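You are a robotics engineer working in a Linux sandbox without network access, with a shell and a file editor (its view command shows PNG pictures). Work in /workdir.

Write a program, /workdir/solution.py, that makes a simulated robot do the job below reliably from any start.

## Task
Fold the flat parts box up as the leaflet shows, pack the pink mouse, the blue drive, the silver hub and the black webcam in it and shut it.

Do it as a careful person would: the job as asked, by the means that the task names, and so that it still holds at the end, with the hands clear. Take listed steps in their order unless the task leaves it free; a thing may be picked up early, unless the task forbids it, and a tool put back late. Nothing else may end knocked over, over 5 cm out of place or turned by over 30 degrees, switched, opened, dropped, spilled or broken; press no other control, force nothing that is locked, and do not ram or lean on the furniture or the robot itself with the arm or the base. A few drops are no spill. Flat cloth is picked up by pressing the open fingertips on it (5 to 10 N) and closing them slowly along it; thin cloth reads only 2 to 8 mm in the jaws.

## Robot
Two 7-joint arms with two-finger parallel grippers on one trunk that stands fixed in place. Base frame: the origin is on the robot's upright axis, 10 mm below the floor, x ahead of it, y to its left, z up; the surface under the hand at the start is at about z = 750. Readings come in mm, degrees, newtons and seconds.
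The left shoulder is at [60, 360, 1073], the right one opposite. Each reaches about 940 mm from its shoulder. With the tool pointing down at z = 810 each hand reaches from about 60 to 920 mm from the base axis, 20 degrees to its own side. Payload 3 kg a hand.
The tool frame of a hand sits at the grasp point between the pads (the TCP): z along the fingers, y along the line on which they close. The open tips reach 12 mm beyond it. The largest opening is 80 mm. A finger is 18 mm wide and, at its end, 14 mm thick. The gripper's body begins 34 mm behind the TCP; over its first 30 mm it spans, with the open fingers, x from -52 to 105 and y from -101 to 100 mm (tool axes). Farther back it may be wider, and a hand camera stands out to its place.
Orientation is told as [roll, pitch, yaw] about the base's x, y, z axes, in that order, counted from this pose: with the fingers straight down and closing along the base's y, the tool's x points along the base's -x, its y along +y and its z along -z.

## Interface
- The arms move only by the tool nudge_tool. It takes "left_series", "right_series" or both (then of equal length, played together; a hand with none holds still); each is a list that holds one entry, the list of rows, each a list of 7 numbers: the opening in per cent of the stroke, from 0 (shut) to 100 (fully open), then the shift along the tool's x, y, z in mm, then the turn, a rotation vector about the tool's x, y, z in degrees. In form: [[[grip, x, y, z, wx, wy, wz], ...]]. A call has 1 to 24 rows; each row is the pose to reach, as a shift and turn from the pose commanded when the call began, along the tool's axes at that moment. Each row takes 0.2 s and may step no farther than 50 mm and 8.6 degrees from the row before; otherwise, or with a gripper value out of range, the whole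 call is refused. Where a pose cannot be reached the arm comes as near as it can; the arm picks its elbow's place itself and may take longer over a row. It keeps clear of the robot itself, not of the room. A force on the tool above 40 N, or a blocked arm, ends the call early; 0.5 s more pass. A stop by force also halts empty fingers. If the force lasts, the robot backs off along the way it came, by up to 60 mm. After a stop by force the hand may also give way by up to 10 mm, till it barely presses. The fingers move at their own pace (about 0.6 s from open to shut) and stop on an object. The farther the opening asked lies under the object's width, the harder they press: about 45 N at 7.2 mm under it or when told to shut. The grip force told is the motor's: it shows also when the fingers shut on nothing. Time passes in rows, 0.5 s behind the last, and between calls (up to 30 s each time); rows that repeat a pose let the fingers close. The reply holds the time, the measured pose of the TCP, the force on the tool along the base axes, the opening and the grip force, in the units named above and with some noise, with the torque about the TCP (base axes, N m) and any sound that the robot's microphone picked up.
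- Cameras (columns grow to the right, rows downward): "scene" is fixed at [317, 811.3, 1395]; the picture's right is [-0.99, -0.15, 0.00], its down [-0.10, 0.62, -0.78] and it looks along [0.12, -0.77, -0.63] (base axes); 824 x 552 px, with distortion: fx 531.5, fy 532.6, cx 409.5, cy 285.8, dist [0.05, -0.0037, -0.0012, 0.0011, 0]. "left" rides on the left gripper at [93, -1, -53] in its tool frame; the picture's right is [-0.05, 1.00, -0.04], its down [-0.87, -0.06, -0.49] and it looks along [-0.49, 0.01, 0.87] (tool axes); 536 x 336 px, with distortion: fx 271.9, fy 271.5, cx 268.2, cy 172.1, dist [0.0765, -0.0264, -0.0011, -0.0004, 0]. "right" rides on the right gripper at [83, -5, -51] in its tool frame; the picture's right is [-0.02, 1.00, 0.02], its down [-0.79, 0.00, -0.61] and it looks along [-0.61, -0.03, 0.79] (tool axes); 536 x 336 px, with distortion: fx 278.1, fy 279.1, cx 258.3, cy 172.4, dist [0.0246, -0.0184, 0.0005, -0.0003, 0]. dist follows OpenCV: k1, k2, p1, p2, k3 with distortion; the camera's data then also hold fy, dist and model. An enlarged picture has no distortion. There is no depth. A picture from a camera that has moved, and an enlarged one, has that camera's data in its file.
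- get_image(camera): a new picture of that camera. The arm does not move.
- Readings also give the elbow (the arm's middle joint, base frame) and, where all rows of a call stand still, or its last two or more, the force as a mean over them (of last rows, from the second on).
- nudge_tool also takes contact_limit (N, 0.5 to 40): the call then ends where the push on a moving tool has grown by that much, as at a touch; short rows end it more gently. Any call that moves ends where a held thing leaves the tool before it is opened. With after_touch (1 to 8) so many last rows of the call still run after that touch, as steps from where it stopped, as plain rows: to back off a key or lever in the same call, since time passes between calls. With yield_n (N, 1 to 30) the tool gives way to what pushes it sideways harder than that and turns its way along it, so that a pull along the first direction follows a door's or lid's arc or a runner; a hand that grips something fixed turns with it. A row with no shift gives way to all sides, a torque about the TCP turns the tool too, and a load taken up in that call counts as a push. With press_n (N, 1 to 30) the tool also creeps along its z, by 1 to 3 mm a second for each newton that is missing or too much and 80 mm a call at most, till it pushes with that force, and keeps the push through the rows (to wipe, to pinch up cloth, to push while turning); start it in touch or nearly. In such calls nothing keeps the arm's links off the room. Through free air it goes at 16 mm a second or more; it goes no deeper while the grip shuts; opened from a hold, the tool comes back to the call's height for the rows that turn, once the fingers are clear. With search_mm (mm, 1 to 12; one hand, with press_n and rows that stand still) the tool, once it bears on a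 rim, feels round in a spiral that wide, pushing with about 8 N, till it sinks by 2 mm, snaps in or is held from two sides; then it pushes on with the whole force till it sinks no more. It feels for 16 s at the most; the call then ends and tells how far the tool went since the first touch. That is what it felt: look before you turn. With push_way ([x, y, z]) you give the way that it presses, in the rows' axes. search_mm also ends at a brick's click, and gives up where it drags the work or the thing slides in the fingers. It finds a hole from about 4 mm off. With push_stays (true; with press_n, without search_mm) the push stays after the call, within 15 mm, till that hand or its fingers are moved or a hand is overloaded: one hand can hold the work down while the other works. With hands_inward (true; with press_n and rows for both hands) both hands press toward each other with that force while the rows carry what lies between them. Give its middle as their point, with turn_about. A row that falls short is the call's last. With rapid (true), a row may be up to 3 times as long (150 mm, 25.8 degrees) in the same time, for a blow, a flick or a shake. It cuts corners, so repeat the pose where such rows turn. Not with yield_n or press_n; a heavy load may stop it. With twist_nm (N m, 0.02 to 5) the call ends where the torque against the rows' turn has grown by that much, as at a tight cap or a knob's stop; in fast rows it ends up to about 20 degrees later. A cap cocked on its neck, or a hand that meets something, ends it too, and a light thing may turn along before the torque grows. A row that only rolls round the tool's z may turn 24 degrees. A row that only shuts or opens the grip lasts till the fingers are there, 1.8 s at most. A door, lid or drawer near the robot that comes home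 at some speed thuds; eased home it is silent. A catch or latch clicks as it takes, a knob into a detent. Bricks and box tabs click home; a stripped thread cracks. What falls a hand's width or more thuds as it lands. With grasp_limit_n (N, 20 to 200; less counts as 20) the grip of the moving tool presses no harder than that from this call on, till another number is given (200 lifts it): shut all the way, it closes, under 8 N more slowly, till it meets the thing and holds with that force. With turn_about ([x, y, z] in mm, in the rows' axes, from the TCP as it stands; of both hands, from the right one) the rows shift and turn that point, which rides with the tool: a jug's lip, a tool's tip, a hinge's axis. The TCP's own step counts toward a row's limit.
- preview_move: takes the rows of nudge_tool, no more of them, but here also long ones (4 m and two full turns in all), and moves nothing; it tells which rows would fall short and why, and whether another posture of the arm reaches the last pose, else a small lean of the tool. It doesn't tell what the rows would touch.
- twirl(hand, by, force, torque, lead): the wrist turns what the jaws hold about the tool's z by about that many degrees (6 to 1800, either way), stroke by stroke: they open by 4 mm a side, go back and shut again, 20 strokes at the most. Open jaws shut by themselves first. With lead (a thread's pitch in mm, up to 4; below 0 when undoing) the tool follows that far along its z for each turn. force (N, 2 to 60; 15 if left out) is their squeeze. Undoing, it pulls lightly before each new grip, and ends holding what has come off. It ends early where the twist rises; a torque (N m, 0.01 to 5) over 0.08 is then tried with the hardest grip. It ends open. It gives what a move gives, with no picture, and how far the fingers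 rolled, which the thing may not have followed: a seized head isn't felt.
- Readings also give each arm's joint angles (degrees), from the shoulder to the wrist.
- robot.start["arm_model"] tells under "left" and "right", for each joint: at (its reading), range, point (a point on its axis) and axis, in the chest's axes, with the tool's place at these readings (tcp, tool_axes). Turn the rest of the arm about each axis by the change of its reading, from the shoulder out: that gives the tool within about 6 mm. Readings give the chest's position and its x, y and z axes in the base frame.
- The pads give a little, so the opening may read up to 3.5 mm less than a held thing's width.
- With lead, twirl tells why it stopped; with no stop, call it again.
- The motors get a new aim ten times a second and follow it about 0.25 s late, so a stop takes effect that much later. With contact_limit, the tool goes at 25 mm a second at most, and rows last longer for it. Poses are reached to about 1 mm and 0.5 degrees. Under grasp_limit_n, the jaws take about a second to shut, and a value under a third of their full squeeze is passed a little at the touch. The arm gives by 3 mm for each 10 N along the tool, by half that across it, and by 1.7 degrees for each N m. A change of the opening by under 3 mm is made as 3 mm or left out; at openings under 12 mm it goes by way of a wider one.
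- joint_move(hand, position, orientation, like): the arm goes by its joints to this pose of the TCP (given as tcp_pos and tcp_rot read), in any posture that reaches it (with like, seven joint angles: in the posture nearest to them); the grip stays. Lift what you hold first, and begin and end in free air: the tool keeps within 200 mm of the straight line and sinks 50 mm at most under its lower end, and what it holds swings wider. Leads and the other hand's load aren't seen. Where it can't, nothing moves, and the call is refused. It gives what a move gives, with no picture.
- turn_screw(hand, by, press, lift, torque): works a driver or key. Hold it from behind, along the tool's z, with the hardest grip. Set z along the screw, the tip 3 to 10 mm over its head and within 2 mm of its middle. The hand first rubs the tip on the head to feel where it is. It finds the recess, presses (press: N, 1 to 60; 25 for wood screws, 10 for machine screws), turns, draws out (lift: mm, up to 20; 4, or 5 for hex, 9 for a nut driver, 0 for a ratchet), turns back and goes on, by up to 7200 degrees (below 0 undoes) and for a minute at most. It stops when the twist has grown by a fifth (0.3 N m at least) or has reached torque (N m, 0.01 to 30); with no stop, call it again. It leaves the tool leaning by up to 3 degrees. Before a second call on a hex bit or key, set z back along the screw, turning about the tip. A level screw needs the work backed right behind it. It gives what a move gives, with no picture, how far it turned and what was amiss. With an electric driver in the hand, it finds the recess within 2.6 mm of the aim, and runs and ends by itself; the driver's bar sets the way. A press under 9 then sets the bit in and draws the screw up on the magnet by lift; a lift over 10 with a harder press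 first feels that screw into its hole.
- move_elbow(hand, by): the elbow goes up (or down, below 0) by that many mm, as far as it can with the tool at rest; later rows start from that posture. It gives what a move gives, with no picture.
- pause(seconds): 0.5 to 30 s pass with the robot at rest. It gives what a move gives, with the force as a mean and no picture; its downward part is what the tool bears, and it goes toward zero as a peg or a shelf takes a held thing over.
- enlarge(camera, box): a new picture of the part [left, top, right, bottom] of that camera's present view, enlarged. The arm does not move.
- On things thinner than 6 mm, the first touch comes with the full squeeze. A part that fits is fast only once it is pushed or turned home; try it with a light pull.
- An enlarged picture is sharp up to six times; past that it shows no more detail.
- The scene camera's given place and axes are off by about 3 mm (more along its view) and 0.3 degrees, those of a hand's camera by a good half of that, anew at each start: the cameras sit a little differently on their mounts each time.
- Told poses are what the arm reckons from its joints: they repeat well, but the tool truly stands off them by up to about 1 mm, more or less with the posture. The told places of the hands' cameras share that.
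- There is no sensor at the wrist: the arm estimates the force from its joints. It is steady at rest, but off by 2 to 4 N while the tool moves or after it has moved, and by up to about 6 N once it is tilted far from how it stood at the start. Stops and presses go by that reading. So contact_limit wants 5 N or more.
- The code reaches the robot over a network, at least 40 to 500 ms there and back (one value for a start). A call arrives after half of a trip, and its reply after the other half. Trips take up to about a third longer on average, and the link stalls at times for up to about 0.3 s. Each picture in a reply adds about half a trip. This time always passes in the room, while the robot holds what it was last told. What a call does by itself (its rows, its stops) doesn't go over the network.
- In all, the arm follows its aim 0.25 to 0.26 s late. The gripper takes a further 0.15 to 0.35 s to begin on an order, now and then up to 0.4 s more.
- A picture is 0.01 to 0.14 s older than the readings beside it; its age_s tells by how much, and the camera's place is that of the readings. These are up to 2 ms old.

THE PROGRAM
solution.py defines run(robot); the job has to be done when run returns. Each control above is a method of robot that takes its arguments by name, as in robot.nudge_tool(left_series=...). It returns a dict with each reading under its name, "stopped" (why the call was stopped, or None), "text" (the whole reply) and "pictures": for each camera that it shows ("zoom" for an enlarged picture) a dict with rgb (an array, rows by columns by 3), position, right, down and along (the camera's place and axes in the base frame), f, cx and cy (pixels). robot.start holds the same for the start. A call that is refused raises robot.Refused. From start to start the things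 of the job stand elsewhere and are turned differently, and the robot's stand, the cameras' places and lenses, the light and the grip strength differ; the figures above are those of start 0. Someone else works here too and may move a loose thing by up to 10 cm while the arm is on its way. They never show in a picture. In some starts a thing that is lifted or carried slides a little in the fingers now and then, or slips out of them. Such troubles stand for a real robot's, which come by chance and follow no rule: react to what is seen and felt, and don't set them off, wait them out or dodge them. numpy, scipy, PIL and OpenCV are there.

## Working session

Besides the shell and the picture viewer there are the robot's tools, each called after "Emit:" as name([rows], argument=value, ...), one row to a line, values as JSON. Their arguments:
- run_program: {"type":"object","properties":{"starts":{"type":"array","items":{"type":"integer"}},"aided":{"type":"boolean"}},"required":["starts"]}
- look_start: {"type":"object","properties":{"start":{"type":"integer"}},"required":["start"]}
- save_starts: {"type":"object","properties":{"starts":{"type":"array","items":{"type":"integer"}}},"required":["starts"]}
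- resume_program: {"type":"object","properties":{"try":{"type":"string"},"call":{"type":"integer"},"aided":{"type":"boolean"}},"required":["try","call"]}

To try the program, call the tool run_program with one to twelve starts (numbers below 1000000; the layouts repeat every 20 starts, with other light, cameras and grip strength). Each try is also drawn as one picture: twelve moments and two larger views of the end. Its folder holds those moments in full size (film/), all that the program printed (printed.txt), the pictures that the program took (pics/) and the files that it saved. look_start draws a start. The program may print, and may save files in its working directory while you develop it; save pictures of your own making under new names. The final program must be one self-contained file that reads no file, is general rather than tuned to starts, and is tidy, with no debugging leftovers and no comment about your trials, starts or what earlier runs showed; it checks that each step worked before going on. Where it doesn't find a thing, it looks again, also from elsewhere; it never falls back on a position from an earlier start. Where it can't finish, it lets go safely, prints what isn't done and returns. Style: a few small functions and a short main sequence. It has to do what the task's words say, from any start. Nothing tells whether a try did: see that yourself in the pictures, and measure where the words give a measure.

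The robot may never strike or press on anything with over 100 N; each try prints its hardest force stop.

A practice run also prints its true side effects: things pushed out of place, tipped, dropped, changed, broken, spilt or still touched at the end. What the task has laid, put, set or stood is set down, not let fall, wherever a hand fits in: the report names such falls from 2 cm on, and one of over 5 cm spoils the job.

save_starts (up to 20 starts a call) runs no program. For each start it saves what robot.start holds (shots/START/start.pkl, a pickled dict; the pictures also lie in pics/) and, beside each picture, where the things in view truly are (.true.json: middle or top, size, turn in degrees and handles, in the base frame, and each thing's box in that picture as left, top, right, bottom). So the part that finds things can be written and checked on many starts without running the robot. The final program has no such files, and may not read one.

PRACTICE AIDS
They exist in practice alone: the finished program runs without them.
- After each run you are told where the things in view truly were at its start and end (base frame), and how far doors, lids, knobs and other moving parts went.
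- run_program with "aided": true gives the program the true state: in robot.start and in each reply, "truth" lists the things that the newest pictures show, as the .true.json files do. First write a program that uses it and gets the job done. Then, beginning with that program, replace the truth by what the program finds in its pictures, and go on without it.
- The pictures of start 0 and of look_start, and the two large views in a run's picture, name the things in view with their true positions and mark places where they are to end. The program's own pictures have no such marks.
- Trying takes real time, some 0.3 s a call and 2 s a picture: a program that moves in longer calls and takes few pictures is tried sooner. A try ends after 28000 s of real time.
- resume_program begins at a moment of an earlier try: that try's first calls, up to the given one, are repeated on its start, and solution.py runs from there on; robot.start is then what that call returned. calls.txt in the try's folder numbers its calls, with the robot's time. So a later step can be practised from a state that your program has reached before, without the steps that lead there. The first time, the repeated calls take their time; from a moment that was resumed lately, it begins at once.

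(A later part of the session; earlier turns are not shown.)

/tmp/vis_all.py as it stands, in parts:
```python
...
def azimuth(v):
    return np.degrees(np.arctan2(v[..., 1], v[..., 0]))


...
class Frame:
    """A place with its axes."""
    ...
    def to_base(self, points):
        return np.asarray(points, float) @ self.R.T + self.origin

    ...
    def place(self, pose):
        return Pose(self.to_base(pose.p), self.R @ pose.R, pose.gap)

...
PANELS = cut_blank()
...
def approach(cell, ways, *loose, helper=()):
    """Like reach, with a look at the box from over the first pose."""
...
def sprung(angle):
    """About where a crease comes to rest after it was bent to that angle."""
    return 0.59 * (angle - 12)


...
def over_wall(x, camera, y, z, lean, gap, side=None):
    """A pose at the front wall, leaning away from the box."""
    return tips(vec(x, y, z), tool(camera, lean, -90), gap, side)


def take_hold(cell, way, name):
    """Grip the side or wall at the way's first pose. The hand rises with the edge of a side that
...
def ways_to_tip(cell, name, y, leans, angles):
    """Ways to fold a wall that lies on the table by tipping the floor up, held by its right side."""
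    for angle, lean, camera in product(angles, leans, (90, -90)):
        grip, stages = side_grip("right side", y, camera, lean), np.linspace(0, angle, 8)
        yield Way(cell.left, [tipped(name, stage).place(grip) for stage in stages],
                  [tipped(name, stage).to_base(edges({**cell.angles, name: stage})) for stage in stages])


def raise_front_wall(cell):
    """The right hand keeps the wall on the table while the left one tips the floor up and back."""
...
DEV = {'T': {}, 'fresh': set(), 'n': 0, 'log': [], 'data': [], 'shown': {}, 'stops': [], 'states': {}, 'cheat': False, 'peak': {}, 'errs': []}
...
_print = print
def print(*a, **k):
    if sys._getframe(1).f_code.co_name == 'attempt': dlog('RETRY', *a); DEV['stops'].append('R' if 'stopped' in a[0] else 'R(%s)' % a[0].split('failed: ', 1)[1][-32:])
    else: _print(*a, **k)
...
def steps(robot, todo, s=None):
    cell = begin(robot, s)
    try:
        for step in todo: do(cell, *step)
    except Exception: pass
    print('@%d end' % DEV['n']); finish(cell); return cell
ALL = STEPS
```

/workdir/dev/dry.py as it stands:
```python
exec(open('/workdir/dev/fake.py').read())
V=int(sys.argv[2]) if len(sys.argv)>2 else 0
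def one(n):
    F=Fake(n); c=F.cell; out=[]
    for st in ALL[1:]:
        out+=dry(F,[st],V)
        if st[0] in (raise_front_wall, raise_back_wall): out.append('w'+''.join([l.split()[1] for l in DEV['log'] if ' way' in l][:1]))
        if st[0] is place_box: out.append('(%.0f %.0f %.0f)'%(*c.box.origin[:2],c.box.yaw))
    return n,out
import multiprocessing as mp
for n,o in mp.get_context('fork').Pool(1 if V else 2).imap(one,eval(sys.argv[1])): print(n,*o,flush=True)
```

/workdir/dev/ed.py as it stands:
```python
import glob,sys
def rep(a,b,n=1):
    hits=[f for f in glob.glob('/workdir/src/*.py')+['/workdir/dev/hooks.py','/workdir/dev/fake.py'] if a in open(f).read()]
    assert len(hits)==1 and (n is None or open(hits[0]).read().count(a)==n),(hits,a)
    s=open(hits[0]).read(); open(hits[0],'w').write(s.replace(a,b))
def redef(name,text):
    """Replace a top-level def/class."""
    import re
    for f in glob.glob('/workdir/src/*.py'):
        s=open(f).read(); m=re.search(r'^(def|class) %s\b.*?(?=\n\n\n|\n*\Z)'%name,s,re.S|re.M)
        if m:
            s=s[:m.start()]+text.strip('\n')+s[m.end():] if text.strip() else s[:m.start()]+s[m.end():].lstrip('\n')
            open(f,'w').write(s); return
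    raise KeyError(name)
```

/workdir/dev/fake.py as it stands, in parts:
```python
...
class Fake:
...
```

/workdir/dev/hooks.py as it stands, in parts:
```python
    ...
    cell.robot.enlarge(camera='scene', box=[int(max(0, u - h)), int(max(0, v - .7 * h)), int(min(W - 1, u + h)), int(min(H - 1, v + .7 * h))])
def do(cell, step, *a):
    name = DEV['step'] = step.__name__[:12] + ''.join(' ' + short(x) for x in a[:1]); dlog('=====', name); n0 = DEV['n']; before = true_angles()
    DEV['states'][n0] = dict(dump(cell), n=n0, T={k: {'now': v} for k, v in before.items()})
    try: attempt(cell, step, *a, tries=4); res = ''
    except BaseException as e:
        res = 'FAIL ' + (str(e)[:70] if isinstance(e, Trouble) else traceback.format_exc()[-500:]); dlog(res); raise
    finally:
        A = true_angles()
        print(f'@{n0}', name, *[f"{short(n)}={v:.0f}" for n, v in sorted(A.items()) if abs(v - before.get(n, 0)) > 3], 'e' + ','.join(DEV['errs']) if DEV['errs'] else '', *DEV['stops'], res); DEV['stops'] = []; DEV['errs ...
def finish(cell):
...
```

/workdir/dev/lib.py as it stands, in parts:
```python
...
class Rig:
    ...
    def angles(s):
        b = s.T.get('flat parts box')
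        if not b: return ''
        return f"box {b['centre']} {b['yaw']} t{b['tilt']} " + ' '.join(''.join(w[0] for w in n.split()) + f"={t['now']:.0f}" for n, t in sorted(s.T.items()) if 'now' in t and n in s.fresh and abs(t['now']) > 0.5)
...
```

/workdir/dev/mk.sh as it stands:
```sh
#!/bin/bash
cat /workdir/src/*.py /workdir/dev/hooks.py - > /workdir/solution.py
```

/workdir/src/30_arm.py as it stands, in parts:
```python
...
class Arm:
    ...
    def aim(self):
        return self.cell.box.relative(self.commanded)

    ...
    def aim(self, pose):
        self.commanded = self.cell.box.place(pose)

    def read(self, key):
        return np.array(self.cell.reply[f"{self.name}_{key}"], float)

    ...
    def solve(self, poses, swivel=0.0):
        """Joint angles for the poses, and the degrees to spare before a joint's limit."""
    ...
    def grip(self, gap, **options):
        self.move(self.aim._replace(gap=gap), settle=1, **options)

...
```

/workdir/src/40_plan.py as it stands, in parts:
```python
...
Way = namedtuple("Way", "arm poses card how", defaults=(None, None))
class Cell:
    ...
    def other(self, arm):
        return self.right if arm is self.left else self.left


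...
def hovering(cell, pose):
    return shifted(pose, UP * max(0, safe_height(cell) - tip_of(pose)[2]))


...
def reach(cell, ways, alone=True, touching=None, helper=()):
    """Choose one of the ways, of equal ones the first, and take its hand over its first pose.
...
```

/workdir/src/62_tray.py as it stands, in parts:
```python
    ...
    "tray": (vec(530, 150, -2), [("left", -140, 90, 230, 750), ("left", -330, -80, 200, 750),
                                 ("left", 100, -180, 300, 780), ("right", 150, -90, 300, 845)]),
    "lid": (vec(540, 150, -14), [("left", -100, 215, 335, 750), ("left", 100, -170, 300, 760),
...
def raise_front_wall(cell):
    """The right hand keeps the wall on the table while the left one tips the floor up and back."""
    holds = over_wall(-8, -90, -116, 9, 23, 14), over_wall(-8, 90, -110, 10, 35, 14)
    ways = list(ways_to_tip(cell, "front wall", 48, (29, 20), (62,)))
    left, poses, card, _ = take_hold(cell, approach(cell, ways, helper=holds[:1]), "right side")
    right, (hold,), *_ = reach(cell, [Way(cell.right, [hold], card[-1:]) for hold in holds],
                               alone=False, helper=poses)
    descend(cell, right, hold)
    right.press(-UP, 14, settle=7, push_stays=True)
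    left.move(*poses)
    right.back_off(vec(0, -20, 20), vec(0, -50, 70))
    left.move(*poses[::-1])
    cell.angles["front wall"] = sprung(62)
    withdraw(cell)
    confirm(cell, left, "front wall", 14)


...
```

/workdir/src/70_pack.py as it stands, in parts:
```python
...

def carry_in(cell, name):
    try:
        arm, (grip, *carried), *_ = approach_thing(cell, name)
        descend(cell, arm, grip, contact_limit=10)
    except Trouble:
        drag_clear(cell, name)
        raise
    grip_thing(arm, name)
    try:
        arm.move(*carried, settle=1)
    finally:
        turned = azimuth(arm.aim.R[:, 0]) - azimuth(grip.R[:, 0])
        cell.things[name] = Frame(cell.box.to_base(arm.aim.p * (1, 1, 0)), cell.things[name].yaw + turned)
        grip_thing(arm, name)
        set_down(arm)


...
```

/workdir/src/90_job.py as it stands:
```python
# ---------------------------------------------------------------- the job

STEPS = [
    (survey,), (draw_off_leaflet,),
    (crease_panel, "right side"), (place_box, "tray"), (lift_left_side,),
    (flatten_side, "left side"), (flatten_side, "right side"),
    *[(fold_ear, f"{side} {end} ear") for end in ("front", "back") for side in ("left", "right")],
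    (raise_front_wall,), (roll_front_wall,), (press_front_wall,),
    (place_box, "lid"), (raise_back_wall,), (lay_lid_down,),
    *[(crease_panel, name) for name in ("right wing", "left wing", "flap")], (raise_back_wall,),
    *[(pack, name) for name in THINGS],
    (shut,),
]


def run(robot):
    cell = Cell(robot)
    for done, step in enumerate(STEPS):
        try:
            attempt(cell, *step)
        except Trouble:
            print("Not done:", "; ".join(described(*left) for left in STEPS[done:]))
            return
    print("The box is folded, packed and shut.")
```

```bash
cd /workdir && export OMP_NUM_THREADS=1 && cat > /tmp/e.py <<'E'
import sys; sys.path.insert(0,'dev')
from ed import *
rep('''("left", 100, -180, 300, 780), ("right", 150, -90, 300, 845)]),''','''("left", 100, -180, 300, 780), ("right", 150, -90, 300, 845),
                                 ("right", -250, -80, 200, 720)]),''')
rep('''    holds = over_wall(-8, -90, -116, 9, 23, 14), over_wall(-8, 90, -110, 10, 35, 14)
    ways = list(ways_to_tip(cell, "front wall", 48, (29, 20), (62,)))
    left, poses, card, _ = take_hold(cell, approach(cell, ways, helper=holds[:1]), "right side")
    right, (hold,), *_ = reach(cell, [Way(cell.right, [hold], card[-1:]) for hold in holds],
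                               alone=False, helper=poses)
''','''    (left, right), hold = cell.arms, over_wall(-10, -90, -118, 9, 24, 14)
    ways = list(ways_to_tip(cell, "front wall", 53, (30, 22), (62,)))
    poses = take_hold(cell, approach(cell, ways, helper=[hold]), "right side").poses
    reach(cell, [Way(right, [hold])], alone=False, helper=poses)
''')
E
python3 /tmp/e.py; timeout 500 python3 dev/dry.py "[5,18,11,4]"; dev/rs 108 22 755 'ALL[22:]'; grep -c . runs/108_start22/calls.txt; sed -n '1,3p;$p' runs/108_start22/calls.txt
```

```text
5 (540 201 -3) rfw/raise_f!room w0 (540 148 -15) w0 w4
18 (469 301 13) w0 (449 274 -11) w0 w4
11 (527 208 -2) rfw/raise_f!room w0 (520 148 -4) w0 w4 p:bw/pack!place
4 (647 225 -18) lls/lift_le-13 w0 (620 138 -12) w0 w4 p:bw/approac!room
799
1 1.1 s nudge_tool
2 2.8 s nudge_tool
3 5.7 s joint_move
799 1463.2 s nudge_tool
```

```bash
cd /workdir && export OMP_NUM_THREADS=1 && cat > /tmp/e.py <<'E'
import sys; sys.path.insert(0,'dev')
from ed import *
rep('''        turned = azimuth(arm.aim.R[:, 0]) - azimuth(grip.R[:, 0])
        cell.things[name] = Frame(cell.box.to_base(arm.aim.p * (1, 1, 0)), cell.things[name].yaw + turned)
''','''        cell.things[name] = taken_along(cell.things[name], cell.box.place(grip), arm.commanded)
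''')
rep('''def carry_in(''','''def taken_along(thing, start, end):
    """Where a thing is on the table after the hand that holds it went from one pose to the other."""
    R = end.R @ start.R.T
    x, y, _ = end.p + R @ (thing.origin - start.p)
    return Frame((x, y, thing.origin[2]), thing.yaw + azimuth(R[:, 0]))


def carry_in(''')
E
python3 /tmp/e.py; cat > /tmp/a.py <<'E'
exec(open('/workdir/dev/fake.py').read())
F=Fake(5); c=F.cell; c.box=Frame((540,201,c.box.origin[2]),-3); L,R=c.arms
c.angles.update({k:90 for k in PANELS if 'ear' in k or 'side' in k})
try: raise_front_wall(c)
except Trouble: print(*DEV['log'],sep='\n')
h=over_wall(-10, -90, -118, 9, 24, 14)
print(R.solve([hovering(c,h),h]))
E
python3 /tmp/a.py
```

```text
   way 0 of 4
  why r j6@2:40 rm@2:191 ot@2:123 cd@2:39 | j6@2:41 rm@2:191 ot@2:123 cd@2:39 | j6@2:40 rm@2:191 ot@2:123 cd@2:39 dq13 th-6
(array([[ 17.8,  30.9,  25.2, 119.1,  18.2,  17.1, -65.7],
       [ 15.8,  46.1,  26.2, 115.2,   6.9,   7.4, -61.5]]), array([50.1, 40.4]))
```

```bash
cd /workdir && export OMP_NUM_THREADS=1 && cat > /tmp/e.py <<'E'
import sys; sys.path.insert(0,'dev')
from ed import *
rep('''    (left, right), hold = cell.arms, over_wall(-10, -90, -118, 9, 24, 14)
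    ways = list(ways_to_tip(cell, "front wall", 53, (30, 22), (62,)))
    poses = take_hold(cell, approach(cell, ways, helper=[hold]), "right side").poses
    reach(cell, [Way(right, [hold])], alone=False, helper=poses)
''','''    holds = [Way(cell.right, [over_wall(-14, -90, -118, 8, lean, 14)]) for lean in (23, 17, 12)]
    ways = list(ways_to_tip(cell, "front wall", 53, (32, 24), (57,)))
    left, poses, *_ = take_hold(cell, approach(cell, ways, helper=holds[0].poses), "right side")
    right, (hold,), *_ = reach(cell, holds, alone=False, helper=poses)
''')
rep("sprung(62)","sprung(57)")
E
python3 /tmp/e.py; timeout 500 python3 dev/dry.py "[5,10,11,16]"; dev/rs 108 22 755 'ALL[22:]'
```

```text
5 (540 201 -3) w0 (540 148 -15) w0 w4
10 (530 221 -1) w0 (530 154 -13) w0 w4
11 (527 208 -2) w0 (520 148 -4) w0 w4
16 (517 207 -2) w0 (510 134 -4) w0 w0
```

```bash
cd /workdir && dev/rs 108 22 799 'ALL[22:]'; export OMP_NUM_THREADS=1; (python3 dev/dry.py "range(20)" > /tmp/dry.txt 2>&1 &)
```

```text
(no output)
```

Emit:
resume_program(try="108_start22", call=799, aided=true)

```text
start 22: the program ran to its end; ended at 1719 s after 112 calls; force stops 0; side effects: none; picture: runs/109_start22/film.png
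truly, at the start (base frame, mm): flat parts box middle [616.0, 100.0, 738.0], turned 21.0 degrees; pink mouse middle [461.0, -157.0, 752.0], turned -139.0 degrees; flat parts box inside top [616.0, 102.0, 740.0], turned 21.0 degrees; blue drive middle [570.0, -201.0, 745.0], turned -138.0 degrees; silver hub middle [607.0, -281.0, 745.0], turned -22.0 degrees; black webcam middle [425.0, -291.0, 750.0], turned -49.0 degrees; flat parts box back wall middle [580.0, 198.0, 738.0], turned to -0.0 degrees (shut 90.0, open 0.0); flat parts box left back ear middle [464.0, 153.0, 738.0], turned to 0.0 degrees (shut 90.0, open 0.0); flat parts box left side middle [500.0, 56.0, 738.0], turned to 0.0 degrees (shut 90.0, open 0.0); flat parts box lid middle [545.0, 290.0, 738.0], turned to -0.0 degrees (shut 90.0, open 0.0); flat parts box left lid wing middle [437.0, 253.0, 738.0], turned to 0.0 degrees (shut 90.0, open 0.0); flat parts box left front ear middle [538.0, -44.0, 738.0], turned to -0.0 degrees (shut 90.0, open 0.0); flat parts box right back ear middle [696.0, 241.0, 738.0], turned to 0.0 degrees (shut 90.0, open 0.0); flat parts box right side middle [733.0, 144.0, 738.0], turned to 0.0 degrees (shut 90.0, open 0.0); flat parts box front wall middle [653.0, 2.0, 738.0], turned to -0.0 degrees (shut 90.0, open 0.0); flat parts box right lid wing middle [651.0, 333.0, 738.0], turned to 0.0 degrees (shut 90.0, open 0.0)
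truly, at the end (base frame, mm): flat parts box back wall middle [571.0, 226.0, 761.0], turned to 87.1 degrees (shut 90.0, open 0.0); flat parts box left lid wing middle [462.0, 171.0, 768.0], turned to 98.5 degrees (shut 90.0, open 0.0); flat parts box left side middle [454.0, 169.0, 761.0], turned to 90.5 degrees (shut 90.0, open 0.0)
truly, parts that move: flat parts box back wall turns from 90 (shut) to 0 (open) degrees: -0 at the start, -1.4 to 90.6 on the way, 87.1 at the end; flat parts box left back ear turns from 90 (shut) to 0 (open) degrees: 0 at the start, 0 to 90 on the way, 89.4 at the end; flat parts box left side turns from 90 (shut) to 0 (open) degrees: 0 at the start, 0 to 90.6 on the way, 90.5 at the end; flat parts box lid turns from 90 (shut) to 0 (open) degrees: -0 at the start, -2.6 to 92.8 on the way, 92 at the end; flat parts box left lid wing turns from 90 (shut) to 0 (open) degrees: 0 at the start, 0 to 169.6 on the way, 98.5 at the end; flat parts box left front ear turns from 90 (shut) to 0 (open) degrees: -0 at the start, -0 to 95.1 on the way, 89.6 at the end; flat parts box right back ear turns from 90 (shut) to 0 (open) degrees: 0 at the start, 0 to 90 on the way, 89.4 at the end; flat parts box right side turns from 90 (shut) to 0 (open) degrees: 0 at the start, 0 to 91 on the way, 90.5 at the end
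@803 pack bd ebd!>220(1,2,-1),0,pm(1,-1,-86),bd(3,1,-1),1,pm(-1,0,88),bd(1,-1,2) R(no hand finds room) 
@836 pack sh esh(-1,-1,-1),1,pm(-1,0,88),bd(-1,-2,2),sh(-1,0,1) 
@854 pack bw ebw(3,2,2),1,pm(-1,0,88),bd(-1,-2,2),sh(-1,0,1),bw>8(-3,5,3) 
@872 shut bw=87 f=87 lbe=89 l=92 e1,2 
@911 end
```

```bash
cat /tmp/dry.txt | grep -E '/'
```

```text
4 (647 225 -18) lls/lift_le-13 w0 (620 138 -12) w0 w4 p:bw/approac!room
```

```bash
cd /workdir && cp -r src old/src_109
cat > /tmp/e.py <<'E'
import sys; sys.path.insert(0,'dev')
from ed import *
rep("        print(f'@{n0}', name,","        report(bool(DEV['stops'] or res or name == 'shut'), f'@{n0}', name,")
rep("def do(cell","""def report(loud, *a):
    with open('summary.txt', 'a') as f: _print(*a, file=f)
    if loud: _print(' '.join(map(str, a)).replace('the force on the tool changed by as much', 'touch').replace('the held thing left the tool', 'slip')[:420])
def do(cell""")
E
python3 /tmp/e.py; dev/mk.sh <<'E'
def run(robot): steps(robot, ALL)
E
```

```text
(no output)
```

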